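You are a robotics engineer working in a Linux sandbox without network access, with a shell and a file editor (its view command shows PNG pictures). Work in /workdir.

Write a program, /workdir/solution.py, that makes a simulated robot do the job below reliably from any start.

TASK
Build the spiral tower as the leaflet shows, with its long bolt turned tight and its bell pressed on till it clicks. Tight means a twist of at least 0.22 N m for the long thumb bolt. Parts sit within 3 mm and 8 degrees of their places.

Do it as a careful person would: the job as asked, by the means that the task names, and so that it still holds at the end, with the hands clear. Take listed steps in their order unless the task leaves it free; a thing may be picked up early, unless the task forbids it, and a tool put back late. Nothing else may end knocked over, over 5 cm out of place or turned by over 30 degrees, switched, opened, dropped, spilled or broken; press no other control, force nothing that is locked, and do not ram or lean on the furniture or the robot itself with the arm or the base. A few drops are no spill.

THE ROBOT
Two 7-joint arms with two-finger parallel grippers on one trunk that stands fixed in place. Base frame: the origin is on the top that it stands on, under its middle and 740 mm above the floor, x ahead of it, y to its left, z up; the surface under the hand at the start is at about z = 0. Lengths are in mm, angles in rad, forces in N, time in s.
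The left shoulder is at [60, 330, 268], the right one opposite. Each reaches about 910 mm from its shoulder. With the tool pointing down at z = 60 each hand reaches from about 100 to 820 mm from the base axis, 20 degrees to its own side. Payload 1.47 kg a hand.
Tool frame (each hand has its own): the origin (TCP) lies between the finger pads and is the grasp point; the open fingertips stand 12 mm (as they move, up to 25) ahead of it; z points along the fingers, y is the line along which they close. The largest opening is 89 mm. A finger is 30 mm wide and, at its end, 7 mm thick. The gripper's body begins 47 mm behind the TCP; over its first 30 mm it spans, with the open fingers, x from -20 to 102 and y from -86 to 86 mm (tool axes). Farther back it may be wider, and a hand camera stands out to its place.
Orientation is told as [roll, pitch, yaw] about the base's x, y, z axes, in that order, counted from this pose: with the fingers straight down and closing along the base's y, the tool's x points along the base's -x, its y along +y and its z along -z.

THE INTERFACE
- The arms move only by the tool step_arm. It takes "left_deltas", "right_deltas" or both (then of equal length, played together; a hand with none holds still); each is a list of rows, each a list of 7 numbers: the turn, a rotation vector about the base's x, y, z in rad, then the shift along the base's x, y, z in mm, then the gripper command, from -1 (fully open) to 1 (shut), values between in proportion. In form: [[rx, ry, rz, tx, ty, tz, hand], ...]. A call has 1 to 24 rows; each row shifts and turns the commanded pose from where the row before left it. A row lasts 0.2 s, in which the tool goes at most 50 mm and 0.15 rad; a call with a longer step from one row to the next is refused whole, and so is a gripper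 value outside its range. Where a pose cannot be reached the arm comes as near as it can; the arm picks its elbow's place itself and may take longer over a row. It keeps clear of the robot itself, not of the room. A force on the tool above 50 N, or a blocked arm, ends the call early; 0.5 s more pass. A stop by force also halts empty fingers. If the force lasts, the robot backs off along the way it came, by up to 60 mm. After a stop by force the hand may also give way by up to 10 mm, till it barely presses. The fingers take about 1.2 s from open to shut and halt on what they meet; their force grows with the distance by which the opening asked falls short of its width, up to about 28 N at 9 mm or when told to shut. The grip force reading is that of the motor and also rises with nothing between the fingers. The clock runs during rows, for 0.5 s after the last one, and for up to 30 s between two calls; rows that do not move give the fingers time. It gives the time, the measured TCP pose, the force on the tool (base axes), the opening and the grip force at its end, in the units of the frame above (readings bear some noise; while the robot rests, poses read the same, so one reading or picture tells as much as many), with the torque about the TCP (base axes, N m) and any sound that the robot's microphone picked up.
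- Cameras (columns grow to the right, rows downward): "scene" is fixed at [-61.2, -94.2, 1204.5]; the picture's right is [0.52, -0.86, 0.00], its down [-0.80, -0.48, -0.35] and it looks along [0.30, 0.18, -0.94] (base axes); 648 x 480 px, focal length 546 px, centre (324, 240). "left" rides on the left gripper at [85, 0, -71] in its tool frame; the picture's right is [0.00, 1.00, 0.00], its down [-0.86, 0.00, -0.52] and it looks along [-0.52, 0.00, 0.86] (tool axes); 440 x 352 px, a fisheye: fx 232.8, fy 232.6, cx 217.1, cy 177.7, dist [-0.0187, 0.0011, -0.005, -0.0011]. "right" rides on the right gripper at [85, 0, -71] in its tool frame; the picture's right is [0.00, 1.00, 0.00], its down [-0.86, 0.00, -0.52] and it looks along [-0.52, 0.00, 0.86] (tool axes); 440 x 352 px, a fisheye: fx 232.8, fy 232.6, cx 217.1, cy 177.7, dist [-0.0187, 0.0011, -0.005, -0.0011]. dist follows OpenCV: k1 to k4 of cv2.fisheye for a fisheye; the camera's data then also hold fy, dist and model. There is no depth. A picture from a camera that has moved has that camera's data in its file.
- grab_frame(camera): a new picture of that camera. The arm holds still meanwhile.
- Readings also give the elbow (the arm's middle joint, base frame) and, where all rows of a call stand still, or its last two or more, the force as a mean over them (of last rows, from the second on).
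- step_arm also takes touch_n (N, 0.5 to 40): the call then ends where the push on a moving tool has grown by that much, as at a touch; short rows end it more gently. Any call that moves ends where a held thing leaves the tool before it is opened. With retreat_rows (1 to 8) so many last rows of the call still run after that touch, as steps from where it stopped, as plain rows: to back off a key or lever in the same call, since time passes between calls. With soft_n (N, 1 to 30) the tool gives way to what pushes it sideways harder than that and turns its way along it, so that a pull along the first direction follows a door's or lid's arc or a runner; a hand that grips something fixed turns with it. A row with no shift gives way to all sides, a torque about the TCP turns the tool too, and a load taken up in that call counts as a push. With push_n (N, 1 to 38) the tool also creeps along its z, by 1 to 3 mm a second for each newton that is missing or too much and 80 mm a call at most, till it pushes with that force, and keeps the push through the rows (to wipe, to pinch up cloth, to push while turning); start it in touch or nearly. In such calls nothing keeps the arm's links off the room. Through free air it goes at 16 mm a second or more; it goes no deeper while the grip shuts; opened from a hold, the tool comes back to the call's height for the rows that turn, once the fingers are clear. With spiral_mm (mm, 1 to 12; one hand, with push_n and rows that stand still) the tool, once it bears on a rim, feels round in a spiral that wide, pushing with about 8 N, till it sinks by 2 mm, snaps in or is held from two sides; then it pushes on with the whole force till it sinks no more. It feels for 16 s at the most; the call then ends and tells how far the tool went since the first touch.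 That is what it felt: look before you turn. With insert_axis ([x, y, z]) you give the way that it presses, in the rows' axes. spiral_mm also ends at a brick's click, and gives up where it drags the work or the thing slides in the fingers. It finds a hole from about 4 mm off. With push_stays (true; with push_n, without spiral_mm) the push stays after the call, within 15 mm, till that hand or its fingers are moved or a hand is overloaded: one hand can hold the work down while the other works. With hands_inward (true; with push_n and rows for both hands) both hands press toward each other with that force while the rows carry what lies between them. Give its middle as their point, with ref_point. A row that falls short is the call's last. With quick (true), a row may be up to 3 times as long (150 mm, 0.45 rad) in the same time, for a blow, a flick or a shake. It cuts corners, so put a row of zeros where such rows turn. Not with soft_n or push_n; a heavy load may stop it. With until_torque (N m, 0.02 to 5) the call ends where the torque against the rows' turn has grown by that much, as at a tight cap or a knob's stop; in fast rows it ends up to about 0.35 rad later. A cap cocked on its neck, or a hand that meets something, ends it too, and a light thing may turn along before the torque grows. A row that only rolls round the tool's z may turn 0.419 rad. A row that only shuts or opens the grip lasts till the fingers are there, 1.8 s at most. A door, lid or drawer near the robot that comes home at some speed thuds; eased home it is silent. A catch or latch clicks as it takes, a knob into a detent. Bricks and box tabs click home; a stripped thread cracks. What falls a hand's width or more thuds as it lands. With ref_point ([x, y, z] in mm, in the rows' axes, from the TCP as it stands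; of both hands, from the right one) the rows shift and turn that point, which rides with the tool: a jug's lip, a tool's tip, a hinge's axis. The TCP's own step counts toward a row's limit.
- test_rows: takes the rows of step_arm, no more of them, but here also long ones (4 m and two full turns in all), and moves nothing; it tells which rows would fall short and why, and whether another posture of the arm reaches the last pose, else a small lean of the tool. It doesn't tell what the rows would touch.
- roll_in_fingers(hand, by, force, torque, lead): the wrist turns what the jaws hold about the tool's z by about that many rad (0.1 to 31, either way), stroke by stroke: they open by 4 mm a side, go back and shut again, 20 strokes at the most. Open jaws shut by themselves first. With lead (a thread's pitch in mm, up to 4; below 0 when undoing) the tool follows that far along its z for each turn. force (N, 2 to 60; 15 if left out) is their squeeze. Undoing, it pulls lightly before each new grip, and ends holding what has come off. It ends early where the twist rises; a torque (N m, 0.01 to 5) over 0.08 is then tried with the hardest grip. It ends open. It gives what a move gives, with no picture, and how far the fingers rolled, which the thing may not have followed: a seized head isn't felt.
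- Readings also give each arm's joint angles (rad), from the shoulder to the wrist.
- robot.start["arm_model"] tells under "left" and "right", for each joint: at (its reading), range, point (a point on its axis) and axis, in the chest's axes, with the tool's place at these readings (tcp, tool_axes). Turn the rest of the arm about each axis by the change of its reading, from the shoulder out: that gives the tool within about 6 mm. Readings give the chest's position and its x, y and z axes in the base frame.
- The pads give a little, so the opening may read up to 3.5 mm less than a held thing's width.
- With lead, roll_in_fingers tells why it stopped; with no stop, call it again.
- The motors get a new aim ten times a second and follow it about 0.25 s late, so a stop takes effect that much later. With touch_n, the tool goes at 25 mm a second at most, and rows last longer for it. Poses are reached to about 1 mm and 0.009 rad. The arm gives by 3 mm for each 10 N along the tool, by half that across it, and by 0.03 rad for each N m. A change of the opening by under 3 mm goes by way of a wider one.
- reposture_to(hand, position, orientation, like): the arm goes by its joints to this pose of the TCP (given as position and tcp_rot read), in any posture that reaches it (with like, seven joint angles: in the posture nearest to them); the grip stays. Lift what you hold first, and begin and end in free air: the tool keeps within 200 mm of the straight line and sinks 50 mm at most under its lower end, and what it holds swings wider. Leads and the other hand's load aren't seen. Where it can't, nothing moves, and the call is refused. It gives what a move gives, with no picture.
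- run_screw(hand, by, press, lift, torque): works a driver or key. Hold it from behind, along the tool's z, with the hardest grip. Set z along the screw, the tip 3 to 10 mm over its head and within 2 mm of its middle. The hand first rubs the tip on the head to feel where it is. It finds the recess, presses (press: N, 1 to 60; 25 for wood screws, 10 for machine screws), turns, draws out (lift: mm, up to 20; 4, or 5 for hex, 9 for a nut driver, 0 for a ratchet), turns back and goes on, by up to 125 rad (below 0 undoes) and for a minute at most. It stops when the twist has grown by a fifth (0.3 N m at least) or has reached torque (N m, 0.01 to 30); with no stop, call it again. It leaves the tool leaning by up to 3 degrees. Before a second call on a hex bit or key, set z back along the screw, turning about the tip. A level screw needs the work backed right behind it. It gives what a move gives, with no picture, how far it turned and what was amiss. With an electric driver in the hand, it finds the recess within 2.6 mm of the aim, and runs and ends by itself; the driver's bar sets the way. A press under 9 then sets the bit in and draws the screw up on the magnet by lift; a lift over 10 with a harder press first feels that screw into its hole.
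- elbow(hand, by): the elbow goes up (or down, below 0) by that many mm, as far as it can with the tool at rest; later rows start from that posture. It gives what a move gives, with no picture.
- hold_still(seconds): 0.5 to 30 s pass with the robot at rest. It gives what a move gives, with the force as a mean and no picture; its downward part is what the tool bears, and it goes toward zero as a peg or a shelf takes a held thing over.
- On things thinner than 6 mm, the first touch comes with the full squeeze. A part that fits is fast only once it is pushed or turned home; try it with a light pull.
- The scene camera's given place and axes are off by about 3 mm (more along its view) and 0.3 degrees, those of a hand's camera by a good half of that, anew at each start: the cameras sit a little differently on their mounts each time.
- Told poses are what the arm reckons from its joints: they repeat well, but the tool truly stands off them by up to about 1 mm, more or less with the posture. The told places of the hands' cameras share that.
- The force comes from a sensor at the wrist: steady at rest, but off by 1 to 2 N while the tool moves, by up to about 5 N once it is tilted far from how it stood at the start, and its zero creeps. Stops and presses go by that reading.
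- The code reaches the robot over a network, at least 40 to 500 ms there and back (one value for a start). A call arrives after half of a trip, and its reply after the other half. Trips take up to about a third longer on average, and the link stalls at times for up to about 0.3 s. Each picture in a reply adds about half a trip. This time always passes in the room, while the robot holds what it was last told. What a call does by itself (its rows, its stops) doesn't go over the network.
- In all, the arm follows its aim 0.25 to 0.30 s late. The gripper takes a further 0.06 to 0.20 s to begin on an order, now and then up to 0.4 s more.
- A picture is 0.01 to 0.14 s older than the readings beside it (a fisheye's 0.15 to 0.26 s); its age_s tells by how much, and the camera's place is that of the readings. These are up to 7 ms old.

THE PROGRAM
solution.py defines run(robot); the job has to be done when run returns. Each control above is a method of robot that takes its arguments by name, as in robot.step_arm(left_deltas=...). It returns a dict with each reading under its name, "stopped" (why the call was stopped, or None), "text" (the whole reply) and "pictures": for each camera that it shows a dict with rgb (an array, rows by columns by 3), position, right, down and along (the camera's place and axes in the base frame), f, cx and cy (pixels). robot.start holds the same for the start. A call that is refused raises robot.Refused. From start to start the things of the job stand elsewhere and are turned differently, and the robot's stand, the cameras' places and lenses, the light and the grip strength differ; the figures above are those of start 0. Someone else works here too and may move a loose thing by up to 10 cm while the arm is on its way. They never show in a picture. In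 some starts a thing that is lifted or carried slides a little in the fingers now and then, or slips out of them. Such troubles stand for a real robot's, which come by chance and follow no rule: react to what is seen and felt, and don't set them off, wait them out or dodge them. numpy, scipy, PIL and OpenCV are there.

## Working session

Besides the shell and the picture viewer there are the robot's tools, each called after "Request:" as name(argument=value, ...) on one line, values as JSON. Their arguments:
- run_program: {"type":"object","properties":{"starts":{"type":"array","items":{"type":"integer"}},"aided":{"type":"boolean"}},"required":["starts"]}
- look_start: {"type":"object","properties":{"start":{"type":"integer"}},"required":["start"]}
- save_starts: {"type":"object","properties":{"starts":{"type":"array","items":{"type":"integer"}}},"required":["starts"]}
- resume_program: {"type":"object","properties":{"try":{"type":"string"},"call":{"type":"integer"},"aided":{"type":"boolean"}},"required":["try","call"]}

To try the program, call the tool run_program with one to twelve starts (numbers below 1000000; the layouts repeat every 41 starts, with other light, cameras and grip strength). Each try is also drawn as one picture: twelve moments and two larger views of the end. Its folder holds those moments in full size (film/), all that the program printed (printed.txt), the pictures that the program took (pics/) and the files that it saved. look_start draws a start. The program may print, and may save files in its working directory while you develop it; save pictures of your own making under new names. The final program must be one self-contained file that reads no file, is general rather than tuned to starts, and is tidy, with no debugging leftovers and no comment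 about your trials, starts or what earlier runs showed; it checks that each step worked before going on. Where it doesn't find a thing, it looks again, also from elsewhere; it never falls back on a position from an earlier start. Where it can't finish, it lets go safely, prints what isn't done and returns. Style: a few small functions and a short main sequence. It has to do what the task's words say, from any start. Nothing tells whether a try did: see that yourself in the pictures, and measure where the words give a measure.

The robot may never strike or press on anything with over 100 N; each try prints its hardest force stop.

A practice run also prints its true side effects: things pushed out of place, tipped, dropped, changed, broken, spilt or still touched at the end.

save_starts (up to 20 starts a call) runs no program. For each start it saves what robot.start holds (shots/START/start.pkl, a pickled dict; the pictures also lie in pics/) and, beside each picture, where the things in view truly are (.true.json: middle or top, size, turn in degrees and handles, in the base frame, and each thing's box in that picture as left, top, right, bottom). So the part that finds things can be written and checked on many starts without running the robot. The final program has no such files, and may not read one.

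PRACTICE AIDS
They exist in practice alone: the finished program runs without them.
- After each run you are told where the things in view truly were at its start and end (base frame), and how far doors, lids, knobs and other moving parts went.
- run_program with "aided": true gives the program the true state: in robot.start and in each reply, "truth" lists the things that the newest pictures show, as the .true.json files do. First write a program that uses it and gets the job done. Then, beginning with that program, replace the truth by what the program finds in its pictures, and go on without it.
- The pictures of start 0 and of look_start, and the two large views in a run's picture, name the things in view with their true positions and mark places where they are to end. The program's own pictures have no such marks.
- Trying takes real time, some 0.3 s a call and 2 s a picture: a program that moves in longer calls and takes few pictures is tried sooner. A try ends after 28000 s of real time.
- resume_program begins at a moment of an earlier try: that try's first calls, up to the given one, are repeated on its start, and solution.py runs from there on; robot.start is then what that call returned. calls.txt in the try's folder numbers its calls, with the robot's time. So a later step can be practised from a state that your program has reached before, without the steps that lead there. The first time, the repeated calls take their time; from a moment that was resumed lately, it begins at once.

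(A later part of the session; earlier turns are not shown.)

View /workdir/tmp/k.png

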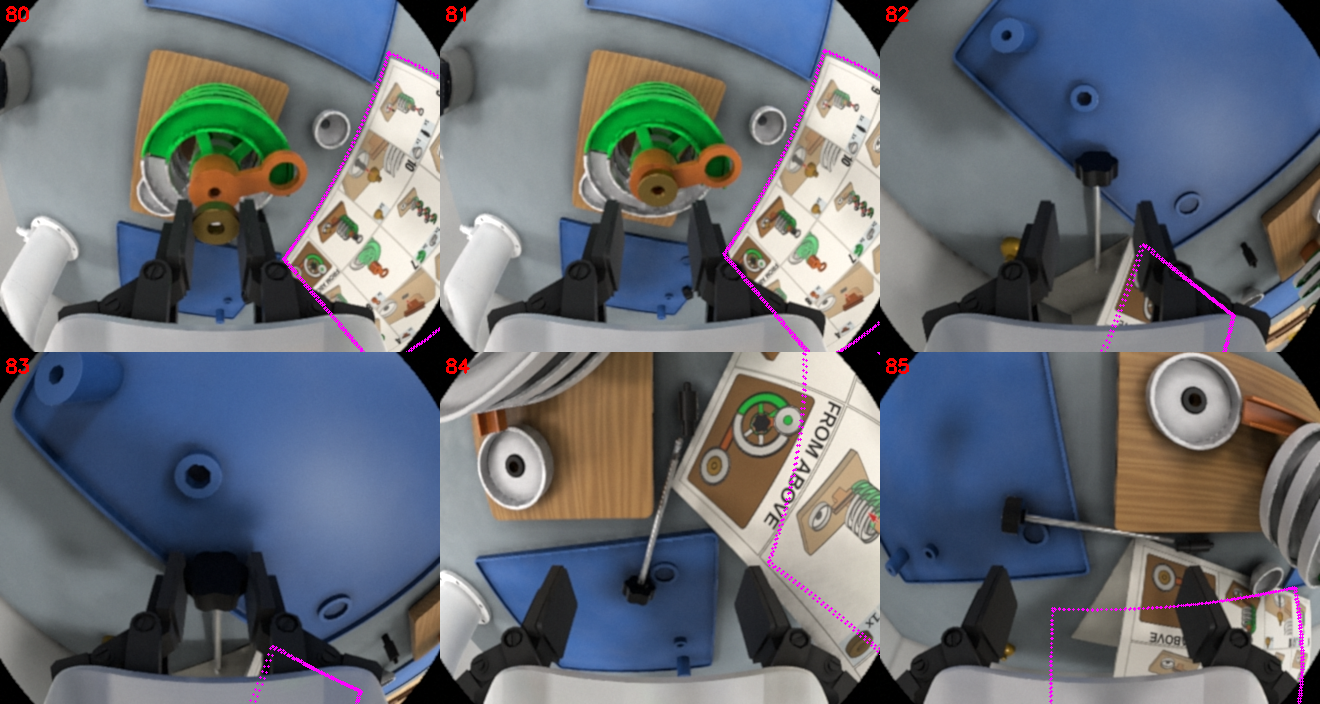

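```bash
cd /workdir; wc -l src/*.py; cat build.sh; cat src/a_shapes.py src/b_parts.py
```

```text
  124 src/a_shapes.py
  157 src/b_parts.py
  198 src/c_vision.py
  246 src/d_find.py
  306 src/e_arm.py
  175 src/f_plan.py
  207 src/g_job.py
  271 src/h_work.py
 1684 total
#!/bin/bash
# build.sh dev [LAST] [RESUME ck] [extra.py]  |  build.sh final
cd /workdir
if [ "$1" = final ]; then cat src/*.py | grep -v '# DEV$' > solution.py
else cat src/*.py harness.py $4 > solution.py; echo "LAST=${2:-99}; RESUME='${3:+/workdir/$3}'; VERBOSE=${V:-0}" >> solution.py; fi
python lint.py
import contextlib
import copy
import functools
import itertools
import re
from dataclasses import dataclass, replace
from typing import NamedTuple

import cv2
import numpy as np
from scipy.spatial import ConvexHull
from scipy.spatial.transform import Rotation

PI = np.pi
UP = np.array([0.0, 0.0, 1.0])


# ---------------------------------------------------------------- poses

def pose(x=0.0, y=0.0, z=0.0, yaw=0.0, pitch=0.0, roll=0.0):
    T = np.eye(4)
    T[:3, :3] = Rotation.from_euler("xyz", [roll, pitch, yaw]).as_matrix()
    T[:3, 3] = x, y, z
    return T


def inv(T):
    return np.linalg.inv(T)


def apply(T, points):
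    return np.asarray(points) @ T[:3, :3].T + T[:3, 3]


def nudged(T, twist):
    """T shifted by twist[:3] and turned about its own origin by twist[3:], in base axes."""
    N = T.copy()
    N[:3, :3] = Rotation.from_rotvec(twist[3:]).as_matrix() @ T[:3, :3]
    N[:3, 3] += twist[:3]
    return N


def twist_between(A, B):
    return np.r_[B[:3, 3] - A[:3, 3], Rotation.from_matrix(B[:3, :3] @ A[:3, :3].T).as_rotvec()]


def raised(T, height):
    return pose(z=height) @ T


def near(A, B, distance, angle):
    away = twist_between(A, B)
    return norm(away[:3]) < distance and norm(away[3:]) < angle


def at_least(T, level):
    return raised(T, max(0, level - T[2, 3]))


def wrap(angle):
    return (angle + PI) % (2 * PI) - PI


def heading(T):
    return np.arctan2(T[1, 0], T[0, 0])


def norm(v):
    return np.linalg.norm(v, axis=-1)


# ---------------------------------------------------------------- shapes

def loft(sections, closed=False):
    """Outward triangles of the solid through a row of equally long loops."""
    a = np.asarray(sections, float)
    b = np.roll(a, -1, 0)
    caps = []
    if not closed:
        caps = [[s[0], s[i], s[i + 1]] for s in (a[0][::-1], a[-1]) for i in range(1, len(s) - 1)]
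        a, b = a[:-1], b[:-1]
    c, d = np.roll(a, -1, 1), np.roll(b, -1, 1)
    tris = np.concatenate([np.stack(t, 2).reshape(-1, 3, 3) for t in ((a, c, d), (a, d, b))]
                          + [np.reshape(caps, (-1, 3, 3))])
    return tris if np.linalg.det(tris).sum() > 0 else tris[:, ::-1]


def lathe(profile, sides=32, x=0.0, y=0.0):
    """The solid swept by a loop of (radius, height) about an upright axis."""
    angles = PI / 2 + np.arange(sides) * 2 * PI / sides
    return loft([[(x + r * np.cos(a), y + r * np.sin(a), z) for r, z in profile] for a in angles], True)


def ring(inner, outer, z0, z1, **where):
    return lathe([(inner, z0), (outer, z0), (outer, z1), (inner, z1)], **where)


def box(x0, x1, y0, y1, z0, z1):
    return loft([[(x0, y0, z), (x1, y0, z), (x1, y1, z), (x0, y1, z)] for z in (z0, z1)])


class Shape:
    """Triangles, and points along the edges at which a picture can show a line."""

    def __init__(self, *solids, spacing=1.5):
        tris = np.concatenate(solids)
        normals = np.cross(tris[:, 1] - tris[:, 0], tris[:, 2] - tris[:, 0])
        keep = norm(normals) > 1e-6
        self.tris, self.normals = tris[keep], normals[keep] / norm(normals[keep])[:, None]
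        self.corners = np.unique(self.tris.reshape(-1, 3).round(3), axis=0)
        self.centre = np.average(self.tris.sum(1) / 4, 0, np.linalg.det(self.tris))
        faces, rows = {}, []
        for tri, normal in zip(self.tris.round(3) + 0.0, self.normals):
            for a, b in zip(tri, np.roll(tri, 1, 0)):
                faces[(*a, *b)] = normal
        for ends, left in faces.items():
            right = faces.get(ends[3:] + ends[:3])
            if right is not None and ends[:3] < ends[3:] and left @ right < 0.998:
                a, b = np.reshape(ends, (2, 3))
                count = max(1, round(norm(b - a) / spacing))
                rows += [(a + (b - a) * (i + 0.5) / count, (b - a) / norm(b - a), left, right)
                         for i in range(count)]
        self.points, self.tangents, self.left, self.right = np.swapaxes(rows, 0, 1)
        self.sharp = np.sum(self.left * self.right, 1) < 0.8


# ---------------------------------------------------------------- the parts

def hexed(profile, hexagonal):
    """Like lathe, but the loop's first points sweep hexagons, whose flats face along x."""
    sections = []
    for i in range(24):
        angle, swell = PI / 2 + i * PI / 12, 1 / np.cos((i % 4 - 2) * PI / 12)
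        loop = [(r * swell if k < hexagonal else r, z) for k, (r, z) in enumerate(profile)]
        sections.append([(r * np.cos(angle), r * np.sin(angle), z) for r, z in loop])
    return loft(sections, True)


def boss(bore, z):
    return hexed([(11, z), (11, z + 4.7), (9.8, z + 5.9), (bore + 1.2, z + 5.9), (bore, z + 4.7), (bore, z)], 3)


def hub(bore, radius, height):
    """A bored cylinder with a socket for a boss underneath."""
    return hexed([(11.4, 6.3), (11.4, 0), (radius, 0), (radius, height), (bore, height), (bore, 6.3)], 2)


def star(z0, z1):
    """The bolt's knob, with two of its six lobes along y."""
    outline = [(r, PI / 2 + i * PI / 3 + turn) for i in range(6) for r, turn in ((17, -0.085), (17, 0.085), (13.8, PI / 6))]
    return loft([[(0, 0, z) if axis else (r * np.cos(a), r * np.sin(a), z)
                  for axis, z in ((True, z0), (False, z0), (False, z1), (True, z1))] for r, a in outline], True)


def board(length, width, height, corner=8.0):
    outline = [(sx * (length / 2 - corner) + corner * np.cos(a), sy * (width / 2 - corner) + corner * np.sin(a))
               for k, (sx, sy) in enumerate([(1, 1), (-1, 1), (-1, -1), (1, -1)])
               for a in (k + np.linspace(0, 1, 5)) * PI / 2]
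    return loft([[(x, y, z) for x, y in outline] for z in (0, height)])


def half_turn(r0, r1, z0, z1):
    """A strip that sinks by one ramp's height on its way round the -x side."""
    return loft([[(-r * np.sin(PI * t), r * np.cos(PI * t), z + RAMP_RISE * (1 - t))
                  for r, z in ((r0, z0), (r1, z0), (r1, z1), (r0, z1))] for t in np.linspace(0, 1, 19)])


def trough(y0, y1, z0, z1):
    """A strip that slopes along the chute."""
    return loft([[(x, y, z + fall) for y, z in ((y0, z0), (y1, z0), (y1, z1), (y0, z1))]
                 for x, fall in ((-32.7, 0), (32.7, -4.8))])


def all_round(z, depth, width, count=12, fits=True):
    return [Grip((0, 0, z), PI * i / count, depth, width, fits) for i in range(count)]


def radial(radius, z, degrees, depth, width, fits=True):
    """Grips that close along a radius of the part."""
    return [Grip((radius * np.cos(a), radius * np.sin(a), z), a, depth, width, fits) for a in np.radians(degrees)]


class Grip(NamedTuple):
    """Where the pads meet a part: the middle of that line, the way they close, and half the line's length."""
    point: tuple
    angle: float
    depth: float
    width: float
    fits: bool = True   # false for a grip that only serves to move the part about


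@dataclass(eq=False)
class Kind:
    name: str
    colour: str
    shape: Shape
    turns: int           # how often it looks the same in a full turn; 0 if its turn does not matter
    grips: list = ()
    socket: float = 6.0  # how deep it goes onto or into its seat
    coats: list = ()     # colour and triangles of each piece, if not all of one colour
    push: float = 14.0   # the force with which it is seated

    def __post_init__(self):
        self.coats = self.coats or [(self.colour, self.shape.tris)]


RAMP_RISE, BOARD_TOP, TRAY_FLOOR, BOLT_LENGTH = 12.0, 22.0, 4.0, 141.0
TOWER, WELL = pose(-40, 13, BOARD_TOP), pose(60, -32, BOARD_TOP)
RING = pose(yaw=2 * PI / 3) @ pose(45)

BOARD = board(224, 156, BOARD_TOP)
BOSSES = np.concatenate([apply(TOWER, boss(2.6, 0)), box(-18.7, 0.7, -36.8, -27.2, BOARD_TOP, BOARD_TOP + 5),
                         apply(WELL, ring(4.7, 9.5, 0, 6))])
BASE = Kind("base", "wood", Shape(BOARD, BOSSES, spacing=2), 1, coats=[("wood", BOARD), ("black", BOSSES)])
DRUM = Kind("foot drum", "orange", Shape(hub(4.4, 20, 24), boss(4.4, 24)), 6, all_round(16, 8, 39.5))
CUP = Kind("catch cup", "white", Shape(
    lathe([(10, 0), (34.4, 0), (34.4, 15), (31.2, 15), (31.2, 3), (10, 3)], 48)), 0,
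    all_round(9, 6, 68.5) + radial(31, 10, range(0, 360, 30), 5, 7, False))
CHUTE = Kind("chute", "orange", Shape(
    trough(-10.6, -8, 24, 34), trough(8, 10.6, 24, 34), trough(-9, 9, 24.2, 26.5), box(-19, 11, -10, 10, 0, 21)), 1,
    [Grip((-3, 0, 24), PI / 2, 9, 21), *[Grip((0, y, 27), 0, 4, 65.4, False) for y in (-6, 0, 6)]])
GREEN = Kind("green ramp", "green", Shape(
    hub(4.4, 18, RAMP_RISE), boss(4.4, RAMP_RISE),
    half_turn(34.7, 37.2, 0.3, 10), half_turn(53.2, 55.3, 0.3, 10), half_turn(35.5, 54.5, 0.5, 2),
    *[apply(pose(yaw=a), box(17, 35, -4.3, 4.3, 8.5, 11.9)) for a in (5 * PI / 6, 7 * PI / 6)]), 1,
    radial(18.6, 7, range(140, 221, 20), 5, 73.2) + all_round(14.6, 2.4, 22, 3) + radial(0, 7, (70, 90, 110), 5, 36, False)
    + radial(43.3, 16, (110, 130), 4, 24, False) + radial(43.3, 7, [250], 4, 24, False))
WHITE = replace(GREEN, name="white ramp", colour="white", coats=())
BRACKET = Kind("funnel bracket", "orange", Shape(
    hub(3.4, 17.1, 22), apply(RING, box(-30, -12, -8, 8, 17, 21.9)),
    apply(RING, lathe([(9.3, 16), (15, 16), (15, 22), (10.4, 22), (9.3, 20.9)]))), 1,
    all_round(15, 7, 34) + all_round(5, 5, 34, fits=False))
COLLAR = Kind("brass collar", "brass", Shape(ring(3.7, 13.3, 0, 8)), 0, all_round(4.5, 3.5, 26.3), 0, push=4)
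SHAFT = lathe([(0, 0), (2, 0), (2.5, 1.5), (2.5, BOLT_LENGTH), (0, BOLT_LENGTH)], 16)
KNOB = np.concatenate([lathe([(0, BOLT_LENGTH), (6.6, BOLT_LENGTH), (6.6, 145), (0, 145)], 16), star(145, 158)])
BOLT = Kind("thumb bolt", "black", Shape(SHAFT, KNOB), 0,
            [Grip((0, 0, 151), PI / 2, 10, 33), *[Grip((0, 0, z), PI / 2, 7, 5, False) for z in (110, 90, 70, 45, 20)]], BOLT_LENGTH,
            [("black", KNOB), ("steel", SHAFT)], push=4)
POST = Kind("bell post", "black", Shape(lathe(
    [(0, 0), (3.7, 0), (4.4, 0.8), (4.4, 12.7), (6.6, 12.7), (6.6, 35), (2.6, 35), (2.6, 42.3), (0, 42.3)], 24)), 0,
    all_round(28, 7, 13.5), 12.7, push=10)
FUNNEL = Kind("funnel", "white", Shape(
    lathe([(6.8, 0), (8.8, 0), (8.8, 8), (24.4, 23), (24.4, 32.3), (21, 32.3), (21, 24), (6.8, 9)])), 0,
    all_round(27.3, 5, 48.5) + all_round(4, 4, 17.6, fits=False), 8, [("white", ring(17, 24, 26, 32))], push=8)
BELL = Kind("bell", "brass", Shape(lathe(
    [(0, 7.7), (6.6, 7.7), (6.6, 15), (15.3, 5), (15.3, 0), (16.6, 0), (16.5, 5), (15.9, 9.5), (13.8, 13.5), (9.7, 17),
     (5.9, 18.5), (5.9, 29.5), (0, 29.5)])), 0, all_round(24.5, 5, 12.2), 7, push=34)
KINDS = [BASE, *[GREEN] * 4, *[WHITE] * 3, CUP, FUNNEL, DRUM, CHUTE, BRACKET, COLLAR, BELL, BOLT, POST]

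LEAFLET_WIDTH, LEAFLET_LEAN = 400.0, 0.52
LEAFLET = np.concatenate([apply(pose(pitch=LEAFLET_LEAN), box(0, 5, -LEAFLET_WIDTH / 2, LEAFLET_WIDTH / 2, z, z + 15))
                          for z in range(0, 305, 15)])
TRAY = Kind("tray", "blue", Shape(
    box(-150, 150, -146, 146, 0, TRAY_FLOOR), *[box(x, x + 3, -146, 146, 0, 9) for x in (-150, 147)],
    *[box(-147, 147, y, y + 3, 0, 9) for y in (-146, 143)], spacing=4), 4)
HOLDERS = np.concatenate([lathe([(0, 0), (r, 0), (r, top), (0, top)], 12, 99, y)
                          for y, r, top in ((104, 14, 11), (-40, 10, 15), (-106, 11, 42))])
COLUMNS = np.array([(60, -330), (60, 330)])
POSTS = [(0, 0, 48, 125), (-4, -6, 20, 600)] + [(x, y, r, top) for x, y in COLUMNS for r, top in ((65, 12), (51, 330))]
ROBOT = np.concatenate([lathe([(0, 0), (r, 0), (r, top), (0, top)], 16, x, y) for x, y, r, top in POSTS])


class Step(NamedTuple):
    """A part of the leaflet, the part that receives it, and its place in the base's frame."""
    kind: Kind
    onto: Kind
    place: np.ndarray


RAMPS = [DRUM, GREEN, WHITE, GREEN, WHITE, GREEN, WHITE, GREEN]
TOP = raised(TOWER, 24 + 7 * RAMP_RISE)
STEPS = [Step(DRUM, BASE, TOWER),
         Step(CUP, BASE, WELL),
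         Step(CHUTE, BASE, pose(-4.6, -32, BOARD_TOP)),
         *[Step(RAMPS[i + 1], RAMPS[i], raised(TOWER, 24 + i * RAMP_RISE) @ pose(yaw=i * PI)) for i in range(7)],
         Step(BRACKET, GREEN, TOP),
         Step(COLLAR, BRACKET, raised(TOP, 22)),
         Step(BOLT, COLLAR, raised(TOP, 30 - BOLT_LENGTH)),
         Step(POST, BASE, raised(WELL, 6 - 12.7)),
         Step(FUNNEL, BRACKET, raised(TOP @ RING, 22 - 8.5)),
         Step(BELL, POST, raised(WELL, 6 + 22.3 - 7.7))]
```

```bash
cd /workdir; cat src/c_vision.py
```

```text
# ---------------------------------------------------------------- pictures

SHAKE = np.random.default_rng(0)


def fill(canvas, polygons, values):
    for polygon, value in zip(np.round(np.asarray(polygons)[..., ::-1] * 8).astype(np.int32), values):
        cv2.fillConvexPoly(canvas, polygon, value, cv2.LINE_8, 3)
    return canvas


def square(size):
    return np.ones((int(size) // 2 * 2 + 1,) * 2, np.uint8)


class View:
    """A picture from a hand's fisheye camera; hidden holds triangles that block its sight."""

    def __init__(self, picture, arm, hidden=()):
        self.lens, self.arm, self.hidden = picture, arm, list(hidden)
        self.told = np.eye(4)
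        axes = np.column_stack([picture[k] for k in ("right", "down", "along")])
        self.told[:3, :3] = Rotation.from_matrix(axes).as_matrix()
        self.told[:3, 3] = picture["position"]
        self.frame = self.told @ arm.mount
        self.rgb = cv2.GaussianBlur(picture["rgb"].astype(np.float32), (0, 0), 0.6)
        self.tone = 40 * np.log(self.rgb + 40)
        gy, gx = np.gradient(self.tone, axis=(0, 1))
        xx, xy, yy = (cv2.GaussianBlur((a * b).sum(2), (0, 0), 0.7) for a, b in ((gx, gx), (gx, gy), (gy, gy)))
        self.grain = np.dstack([xx - yy, 2 * xy]) / (xx + yy + 4)[..., None]

    @property
    def eye(self):
        return self.frame[:3, 3]

    def project(self, points):
        p = (points - self.eye) @ self.frame[:3, :3]
        r = np.maximum(norm(p[..., :2]), 1e-9)
        angle = np.minimum(np.arctan2(r, p[..., 2]), 1.3)
        bent = angle * np.polyval([*self.lens["dist"][::-1], 1], angle ** 2)
        scale = (bent / r)[..., None] * (self.lens["f"], self.lens["fy"])
        return p[..., :2] * scale + (self.lens["cx"], self.lens["cy"])

    def shows(self, pixels):
        off = pixels - (self.lens["cx"], self.lens["cy"])
        return (norm(off) < 222) & np.all((pixels > 3) & (pixels < np.array(self.rgb.shape[1::-1]) - 4), -1)

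    def covered(self, points, tris):
        """Which of the points lie behind one of the triangles."""
        tris = tris - self.eye
        tris = tris[np.linalg.det(tris) < -1e-3]
        rays = (points - self.eye) * (1 - 0.6 / norm(points - self.eye))[:, None]
        a, b, c = np.linalg.inv(tris).transpose(2, 0, 1).astype(np.float32) @ rays.T.astype(np.float32)
        return ((a > 0) & (b > 0) & (c > 0) & (a + b + c > 1)).any(0)

    def edges(self, shape, T):
        """Indices of the shape's edge points that can be seen when it stands at T."""
        rays = shape.points - apply(inv(T), self.eye)
        left, right = np.sum(rays * shape.left, 1) < 0, np.sum(rays * shape.right, 1) < 0
        index = np.flatnonzero((left ^ right) | (left & shape.sharp))
        index = index[self.shows(self.project(apply(T, shape.points[index])))]
        for tris in [*self.hidden, apply(T, shape.tris)]:
            index = index[~self.covered(apply(T, shape.points[index]), tris)]
        return index

    def across(self, shape, T, index):
        """Pixels of edge points, and the picture's unit vectors across those edges."""
        pixels = self.project(apply(T, shape.points[index]))
        along = self.project(apply(T, shape.points[index] + 0.5 * shape.tangents[index])) - pixels
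        return pixels, along[:, ::-1] * (1, -1) / np.maximum(norm(along), 1e-6)[:, None]

    def agreement(self, pixels, normals):
        """Mean over edge points of how clearly the picture shows a line of their direction (up to 1)."""
        grain = cv2.remap(self.grain, pixels.astype(np.float32), None, cv2.INTER_LINEAR)
        nx, ny = normals.T
        return np.sum(grain[..., 0] * (nx * nx - ny * ny) + grain[..., 1] * 2 * nx * ny, -1) / (len(nx) + 10)

    def gaps(self, pixels, normals, reach):
        """How far across each edge the picture's own line lies, and the weight that it deserves."""
        steps = np.arange(-reach - 1, reach + 1.01, 0.5)
        spots = pixels[:, None] + steps[:, None] * normals[:, None]
        along = (normals[:, ::-1] * (1, -1))[:, None]
        tone = sum(cv2.remap(self.tone, (spots + k * along).astype(np.float32), None, cv2.INTER_CUBIC)
                   for k in (-1, 0, 1)) / 3
        slope = norm(tone[:, 2:] - tone[:, :-2])
        before, peak, after = slope[:, :-2], slope[:, 1:-1], slope[:, 2:]
        clear = peak ** 2 / (peak ** 2 + 4.0) * ((peak >= before) & (peak > after))
        gap = steps[2:-2] + 0.25 * (before - after) / np.minimum(before - 2 * peak + after, -1e-6)
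        best = np.arange(len(pixels)), np.argmax(clear * np.exp(-2 * (steps[2:-2] / reach) ** 2), 1)
        gap = np.clip(gap[best], -reach, reach)
        return gap, clear[best] / (1 + (gap / (0.35 * reach)) ** 2) ** 2

    def equations(self, shape, T, reach):
        """For each visible edge point: its place, pixels moved per mm of shift, gap and weight."""
        index = self.edges(shape, T)
        if not len(index):
            return np.zeros((0, 3)), np.zeros((0, 3)), np.zeros(0), np.zeros(0)
        points = apply(T, shape.points[index])
        pixels, normals = self.across(shape, T, index)
        slope = np.stack([np.sum((self.project(points + 0.1 * e) - pixels) * normals, 1) / 0.1
                          for e in np.eye(3)], 1)
        return (points, slope, *self.gaps(pixels, normals, reach))


def match(view, shape, T):
    """How well the picture shows the shape at T, from about 0 to 1."""
    index = view.edges(shape, T)
    if not len(index):
        return 0.0
    pixels, normals = view.across(shape, T, index)
    return view.agreement(pixels[None], normals)[0]


def shading(view, shape, T):
    """The share of the light and shade within the shape's outline that the slopes of its faces explain."""
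    tris, normals = apply(T, shape.tris), shape.normals @ T[:3, :3].T
    order = np.argsort(-norm(tris.mean(1) - view.eye))
    order = order[np.linalg.det(tris[order] - view.eye) < 0]
    hidden = np.any([view.covered(tris[order].mean(1), other) for other in view.hidden], 0)
    canvas = np.zeros(view.rgb.shape[:2], np.float32)
    face = fill(canvas, view.project(tris[order])[..., ::-1], ((order + 1) * ~hidden).tolist()).astype(int)
    inside = cv2.erode(np.uint8(face > 0), square(3)) > 0
    if inside.sum() < 60:
        return 0.0
    slopes = np.c_[normals, normals[:, 2] ** 2][face - 1].astype(np.float32) * (face > 0)[..., None]
    X, tone = np.c_[cv2.GaussianBlur(slopes, (0, 0), 0.9)[inside], np.ones(inside.sum())], view.tone[inside].mean(1)
    return 1 - np.var(tone - X @ np.linalg.lstsq(X, tone, rcond=None)[0]) / (np.var(tone) + 0.1)


def shuffle(view, shape, T, span, turn, frame=None):
    """The best pose on a grid of shifts in a frame's xy plane and of turns about its z; by default a level frame."""
    frame = pose(*T[:3, 3]) if frame is None else frame
    shifts = np.array(list(itertools.product(np.linspace(-span, span, 15), repeat=2))) @ frame[:3, :2].T
    size = norm(apply(inv(frame) @ T, shape.corners)[:, :2]).max()
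    steps, best = int(np.ceil(turn * max(size, 25) / 2.5)), (-1, T)
    for angle in np.linspace(-turn, turn, 2 * steps + 1):
        turned = frame @ pose(yaw=angle) @ inv(frame) @ T
        index = view.edges(shape, turned)
        if len(index):
            pixels = view.project(apply(turned, shape.points[index]) + shifts[:, None])
            scores = view.agreement(pixels, view.across(shape, turned, index)[1])
            best = max(best, (scores.max(), pose(*shifts[scores.argmax()]) @ turned), key=lambda option: option[0])
    return best[1]


def refine(views, shape, T, doubt, reaches=(4, 3, 3, 2, 2, 2)):
    """The pose at which the shape's edges lie on the pictures' lines; doubt tells how far off T may be."""
    expected, stiffness = T, np.diag(1 / np.square(doubt))
    for reach in reaches:
        H, b = stiffness.copy(), stiffness @ twist_between(T, expected)
        for view in views:
            points, slope, gap, weight = view.equations(shape, T, reach)
            J = np.c_[slope, np.cross(points - T[:3, 3], slope)]
            H += J.T @ (J * weight[:, None])
            b += J.T @ (weight * gap)
        T = nudged(T, np.linalg.solve(H, b))
    return T


def evidence(views, shape, T):
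    """How strongly the pictures' lines and shades bear out a pose; more so if much of the shape is in sight."""
    return sum((match(view, shape, T) + shading(view, shape, T) - 0.35) * len(view.edges(shape, T)) ** 0.4
               for view in views)


def best_fit(views, shape, poses, possible, rival):
    """The better of a rival (evidence, pose) and the fit found from these poses by refining and shaking them."""
    best, idle = (-1e9, poses[0]), 0
    spread = np.repeat([3.5, min(0.15, 7 / norm(shape.corners - shape.centre).max())], 3)
    while idle < (4 if best[0] > 0.6 * rival[0] else 1):
        fits = [refine(views, shape, T, 3 * spread, (8, 6, 5, 4, 3, 2, 2)) for T in poses]
        scored = [(evidence(views, shape, T), T) for T in fits if possible(T)]
        before, best = best[0], max([best] + scored, key=lambda fit: fit[0])
        idle = 0 if best[0] > before + 0.02 * abs(before) + 0.1 else idle + 1
        poses = [nudged(best[1] @ pose(*shape.centre), SHAKE.normal(size=6) * spread * scale) @ pose(*-shape.centre)
                 for scale in (0.6, 1, 1, 2) * 3]
    return max(rival, best, key=lambda fit: fit[0])


def calibrate(views, shape, T):
    """How a camera really sits on its hand, and where the shape lies, from views all round it."""
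    doubt = np.array([30, 30, 0.5, 1e-3, 1e-3, 0.3, 3, 3, 3, 0.007, 0.007, 0.007])
    total = np.zeros(12)
    for reach in (10, 8, 8, 6, 6, 4, 3, 3, 2, 2):
        H, b = np.diag(1 / doubt ** 2), -total / doubt ** 2
        for view in views:
            view.frame = view.told @ nudged(np.eye(4), total[6:])
            points, slope, gap, weight = view.equations(shape, T, reach)
            axes = view.frame[:3, :3]
            J = np.c_[slope, np.cross(points - T[:3, 3], slope),
                      -slope @ axes, -np.cross(points - view.eye, slope) @ axes]
            H += J.T @ (J * weight[:, None])
            b += J.T @ (weight * gap)
        step = np.linalg.solve(H, b)
        T, total = nudged(T, step[:6]), total + step
    return nudged(np.eye(4), total[6:]), T
```

```bash
cd /workdir; cat src/d_find.py
```

```text
# ---------------------------------------------------------------- finding things from above

CELL, MAP_LEVEL = 2.0, 8.0
MAP_CORNER, MAP_SIZE = np.array([-200.0, -1100.0]), np.array([1200, 2100])
PLACES = np.dstack([*np.indices((MAP_SIZE / CELL).astype(int)), np.ones((MAP_SIZE / CELL).astype(int))])
PLACES = PLACES * (CELL, CELL, MAP_LEVEL) + (*MAP_CORNER, 0)


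def median(light, size):
    return cv2.medianBlur((light * 45).astype(np.uint8), size) / 45


def ramp_up(value, low, high):
    return np.clip((value - low) / (high - low), 0, 1)


def overlap(sure, outline):
    """Shared area of a colour and an outline over their joint area, counted near the outline."""
    shared = np.sum(sure * outline)
    return shared / (outline.sum() + np.sum(sure * cv2.dilate(outline, square(9))) - shared)


class Plan:
    """A view laid flat on the table, with how surely each cell shows each colour."""

    def __init__(self, view):
        self.view = view
        coarse, size = PLACES[1::3, 1::3], PLACES.shape[1::-1]
        pixels, steep = view.project(coarse), (view.eye[2] - MAP_LEVEL) / norm(coarse - view.eye)
        seen = view.shows(pixels) & (steep > 0.45)
        for tris in view.hidden:
            seen[seen] = ~view.covered(coarse[seen], tris)
        pixels, self.steep, seen = (cv2.resize(layer.astype(np.float32), size) for layer in (pixels, steep, seen))
        self.seen = cv2.erode(seen, square(3)) > 0.99
        r, g, b = np.log(cv2.remap(view.rgb, pixels, None, cv2.INTER_LINEAR) + 8).transpose(2, 0, 1)
        self.warmth, self.light = r - b, (r + g + b) / 3
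        self.colours = {name: np.float16(sure * self.seen) for name, sure in self.sort(r - b, g - (r + b) / 2).items()}

    def sort(self, warm, green):
        grey = ramp_up(warm, -0.4, -0.2) * ramp_up(warm, 0.45, 0.3) * ramp_up(green, 0.3, 0.15)
        table = self.seen & (grey > 0.9)
        table = table if table.sum() > 500 else self.seen
        tint = warm - np.quantile(warm[table], 0.3)
        table = table & (tint < 0.06)
        ground = median(np.where(table, self.light, np.median(self.light[table])), 71)
        around, near = median(self.light, 27), median(self.light, 9)
        gold = ramp_up(green - 0.13 * warm, 0.02, 0.06) * ramp_up(warm, 0.1, 0.3) * ramp_up(green - warm, 0.1, -0.1)
        orange = np.maximum(ramp_up(warm, 0.75, 0.95), ramp_up(warm, 0.25, 0.5) * ramp_up(green, 0.03, -0.02))
        return {"green": ramp_up(green, 0.4, 0.7) * ramp_up(green - warm, 0, 0.2),
                "blue": ramp_up(warm, -0.3, -0.45) * ramp_up(green, 0.3, 0.15),
                "brass": cv2.dilate(gold, square(3)) * 0.7 + 0.3 * gold,
                "orange": orange * (1 - gold),
                "wood": ramp_up(warm, 0.25, 0.4) * ramp_up(warm, 1.1, 0.95) * ramp_up(green, 0.25, 0.18),
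                "white": grey * ramp_up(self.light - ground + 2 * np.clip(tint, -0.05, 0.12), 0.1, 0.35),
                "black": ramp_up(around - self.light, 0.4, 0.75) * ramp_up(abs(warm), 0.65, 0.4) * (green < 0.3),
                "steel": ramp_up(abs(self.light - near), 0.05, 0.25) * ramp_up(warm, -0.55, -0.35) * (warm < 0.3)}

    def cast(self, points):
        """The cells at which these points appear."""
        eye = self.view.eye
        flat = eye[:2] + (points[..., :2] - eye[:2]) * (eye[2] - MAP_LEVEL) / (eye[2] - points[..., 2:])
        return (flat - MAP_CORNER) / CELL

    def outline(self, tris, corner, size):
        """The share of each cell of a window that the triangles cover."""
        tris = tris[np.linalg.det(tris - self.view.eye) < 0]
        fine = fill(np.zeros(np.multiply(size, 3), np.uint8), (self.cast(tris) - corner) * 3 + 1, itertools.repeat(1))
        return cv2.resize(fine.astype(np.float32), tuple(size[::-1]), interpolation=cv2.INTER_AREA)

    def without(self, parts, only=None):
        """A copy in which these parts, or only their pieces of one colour, have no colour."""
        taken = np.zeros(self.seen.shape, np.uint8)
        for part in parts:
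            for colour, tris in part.kind.coats:
                if only in (None, colour):
                    fill(taken, self.cast(apply(part.T, tris)), itertools.repeat(1))
        free, rest = cv2.dilate(taken, square(5)) == 0, copy.copy(self)
        rest.colours = {name: sure * free for name, sure in self.colours.items()}
        return rest

    def blobs(self, colour, least):
        """Middle and half size of each patch of a colour that has at least so many cells."""
        mask = cv2.morphologyEx((self.colours[colour] > 0.5).astype(np.uint8), cv2.MORPH_CLOSE, square(3))
        stats = cv2.connectedComponentsWithStats(mask)[2][1:]
        return [(np.array([top + h // 2, left + w // 2]), max(w, h) // 2)
                for left, top, w, h, area in stats if area > max(least, 17)]

    def best_pose(self, kind, rest, middle, half):
        """The pose near a patch at which a part explains most of its colour, and how well (0 to 1)."""
        eye, anchor = self.view.eye, apply(rest, kind.coats[0][1].reshape(-1, 3))
        anchor = (anchor.min(0) + anchor.max(0)) / 2
        spot = eye[:2] + (middle * CELL + MAP_CORNER - eye[:2]) * (eye[2] - anchor[2]) / (eye[2] - MAP_LEVEL)
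        centred = pose(-anchor[0], -anchor[1]) @ rest
        size = norm(apply(centred, kind.shape.corners)[:, :2]).max()
        span = 2 * PI / (kind.turns or 1) if kind.turns or abs(rest[2, 2]) < 0.99 else 0
        best, slack = (-np.inf, 0.0, rest), half // 2 + 4
        for yaw in np.linspace(0, span, int(span * size / 6) + 1, endpoint=False):
            T = pose(*spot, 0, yaw) @ centred
            cells = self.cast(apply(T, kind.shape.corners))
            corner = np.floor(cells.min(0)).astype(int) - 4
            extent = np.ceil(cells.max(0)).astype(int) + 5 - corner
            if np.any(corner < slack) or np.any(corner + extent + slack > self.seen.shape):
                continue
            window = tuple(slice(c - slack, c + e + slack) for c, e in zip(corner, extent))
            layers = [(self.colours[colour][window], self.outline(apply(T, tris), corner, extent))
                      for colour, tris in kind.coats]
            gain = sum(cv2.matchTemplate((sure - 0.4 * self.seen[window]).astype(np.float32), outline, cv2.TM_CCORR)
                       for sure, outline in layers)
            if gain.max() > best[0]:
                i, j = np.unravel_index(gain.argmax(), gain.shape)
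                share = np.prod([overlap(sure[i:i + extent[0], j:j + extent[1]], outline) for sure, outline in layers])
                best = gain.max(), share ** (1 / len(layers)), pose((i - slack) * CELL, (j - slack) * CELL) @ T
        return best[1:]

    def sightings(self, kind, heights, fallen):
        """(overlap, part) for each place at which a part of this kind could lie; a fallen one in any way, on anything."""
        least = 0.1 * np.prod(np.sort(np.ptp(kind.coats[0][1].reshape(-1, 3), axis=0))[1:]) / CELL ** 2
        found, plan = [], self
        for _ in range(2):
            for middle, half in plan.blobs(kind.colour, least):
                point = PLACES[tuple(middle)]
                levels, top = [heights.floor(point) * (kind not in (BASE, TRAY))], heights.met(self.view.eye, point)
                levels += [top] * bool(fallen and 40 < top < 200)
                for rest, level in itertools.product(resting_poses(kind)[:None if fallen else 1], levels):
                    share, T = plan.best_pose(kind, raised(rest, level), middle, half)
                    if share > 0.3:
                        found.append((share, Part(kind, T)))
            plan = self.without([part for _, part in found])
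        return found


def border(plans, axis, start, end):
    """The clearest long straight line on the bare table between two places on a base axis, or None."""
    steps = []
    for plan in plans:
        busy = ~plan.seen | (sum(plan.colours[c] for c in ("blue", "green", "orange")) > 0.3)
        bare = (cv2.dilate(busy.astype(np.uint8), square(11)) == 0) & (PLACES[..., 0] > 150)
        bare &= (PLACES[..., 0] < 650) if axis else (abs(PLACES[..., 1]) < 800)
        shade = np.stack([plan.light, 3 * plan.warmth])
        step = np.roll(shade, 2, axis + 1) - np.roll(shade, -2, axis + 1)
        middle = np.ma.median(np.ma.array(step, mask=np.stack([~bare] * 2)), 2 - axis)
        steps.append(abs(middle.filled(0)).sum(0) * (bare.sum(1 - axis) > 60))
    places = np.arange(len(steps[0])) * CELL + MAP_CORNER[axis]
    score = np.max(steps, 0) * ((places - start) * (places - end) < 0)
    lines = places[score > max(0.15, 0.5 * score.max())]
    return min(lines, key=lambda line: abs(line - start), default=None)


def find_leaflet(plans):
    """Where the lower edge of the leaflet stands: the broad pale patch at the far side of the table."""
    paper = sum(p.colours["white"] * p.steep for p in plans) / (sum(p.seen * p.steep for p in plans) + 1e-6)
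    half = int(LEAFLET_WIDTH / 2 / CELL)
    pattern = np.full((30, 2 * half + 40), -1, np.float32)
    pattern[15:, 20:-20] = 1
    score = cv2.filter2D(paper.astype(np.float32), -1, pattern)
    score *= (abs(PLACES[..., 0] - 520) < 110) & (abs(PLACES[..., 1]) < 400)
    return pose(*PLACES[np.unravel_index(score.argmax(), score.shape)][:2])


@functools.lru_cache(None)
def resting_poses(kind):
    """The ways in which a part can lie on a level surface, the usual one first."""
    middle, faces = kind.shape.centre, ConvexHull(kind.shape.corners).equations
    heights = -faces[:, :3] @ middle - faces[:, 3]
    downs = [] if kind is BOLT else [-UP]
    for down, height in sorted(zip(faces[:, :3], heights), key=lambda face: face[1]):
        stable = np.all(faces[:, :3] @ (middle + height * down) + faces[:, 3] < 0.01)
        if kind.turns != 1:
            down = np.array([-norm(down[:2]), 0, down[2]])
        if stable and all(down @ other < 0.85 for other in downs):
            downs.append(down)
    return [grounded(kind, pose(pitch=-np.arccos(np.clip(-z, -1, 1))) @ pose(yaw=PI - np.arctan2(y, x - 1e-9)))
            for x, y, z in downs]


def grounded(kind, T, level=0.0):
    """The pose, raised or lowered until the part's lowest point is at this level."""
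    return raised(T, level - apply(T, kind.shape.corners)[:, 2].min())


def unspun(kind, T):
    """The same pose told more plainly: a round part on its side has its x up, and the collar is never upside down."""
    T = T @ pose(z=8, roll=PI) if kind is COLLAR and T[2, 2] < 0 else T
    return T @ pose(yaw=np.arctan2(T[2, 1], T[2, 0])) if not kind.turns and abs(T[2, 2]) < 0.9 else T


def lies_as_usual(kind, T):
    return resting_poses(kind)[0][2, :3] @ T[2, :3] > 0.98


class Part:
    """A thing on the bench and what is known of it."""

    def __init__(self, kind, T, lost=False):
        self.kind, self.T, self.lost = kind, T, lost
        self.step = None                 # the step of the leaflet that it fills
        self.tried = []                  # the moves by which it has been reached for
        self.held = self.origin = None   # its pose in the hand, and where it was picked up
        self.width = self.clarity = 0.0  # the hand's opening, and how well it matched its picture then

    @property
    def tris(self):
        return apply(self.T, self.kind.shape.tris)

    @property
    def middle(self):
        return apply(self.T, self.kind.shape.corners.min(0) / 2 + self.kind.shape.corners.max(0) / 2)

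    def turned_round(self):
        return pose(*self.middle, PI) @ pose(*-self.middle) @ self.T

    def turned_over(self):
        middle = apply(inv(self.T), self.middle)
        return self.T @ pose(*middle, roll=PI) @ pose(*-middle)

    def overlaps(self, other):
        a, b = (cv2.convexHull(p.tris.reshape(-1, 3)[:, :2].astype(np.float32)) for p in (self, other))
        return cv2.intersectConvexConvex(a, b)[0] > 0.6 * min(cv2.contourArea(a), cv2.contourArea(b))


def polish(view, kind, T, span=5):
    """A rough pose, shifted and turned on the level until it fits the picture's lines."""
    turn = 0.02 if kind in (BASE, BOLT, TRAY) else 0.12 * bool(kind.turns or T[2, 2] < 0.9)
    return refine([view], kind.shape, shuffle(view, kind.shape, T, span, turn), [3, 3, 0.05, 1e-3, 1e-3, 0.1])


def spot(plans, kinds, known, heights, fallen=False):
    """Parts of the wanted kinds (one entry each) that the plans show apart from the known ones, the surest first."""
    found, wanted = [], list(kinds)
    for colour in dict.fromkeys(kind.colour for kind in wanted):
        options = []
        for plan in (plan.without(known + found, colour if fallen else None) for plan in plans):
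            for kind in dict.fromkeys(kind for kind in wanted if kind.colour == colour):
                for share, part in plan.sightings(kind, heights, fallen):
                    if heights.walls.enclose(part.middle):
                        part.T = polish(plan.view, kind, part.T)
                        options.append((share * match(plan.view, kind.shape, part.T), part))
        note(colour, [(p.kind.name[:7], *map(int, p.middle), int(q*100)) for q, p in sorted(options, key=lambda o: -o[0])[:6] if q > .08])  # DEV
        for quality, part in sorted(options, key=lambda option: -option[0]):
            taken = any(other.kind.colour == colour and part.overlaps(other) for other in found)
            if quality > (0.06 if fallen else 0.13) and part.kind in wanted and not taken:
                wanted.remove(part.kind)
                found.append(part)
    return found
```

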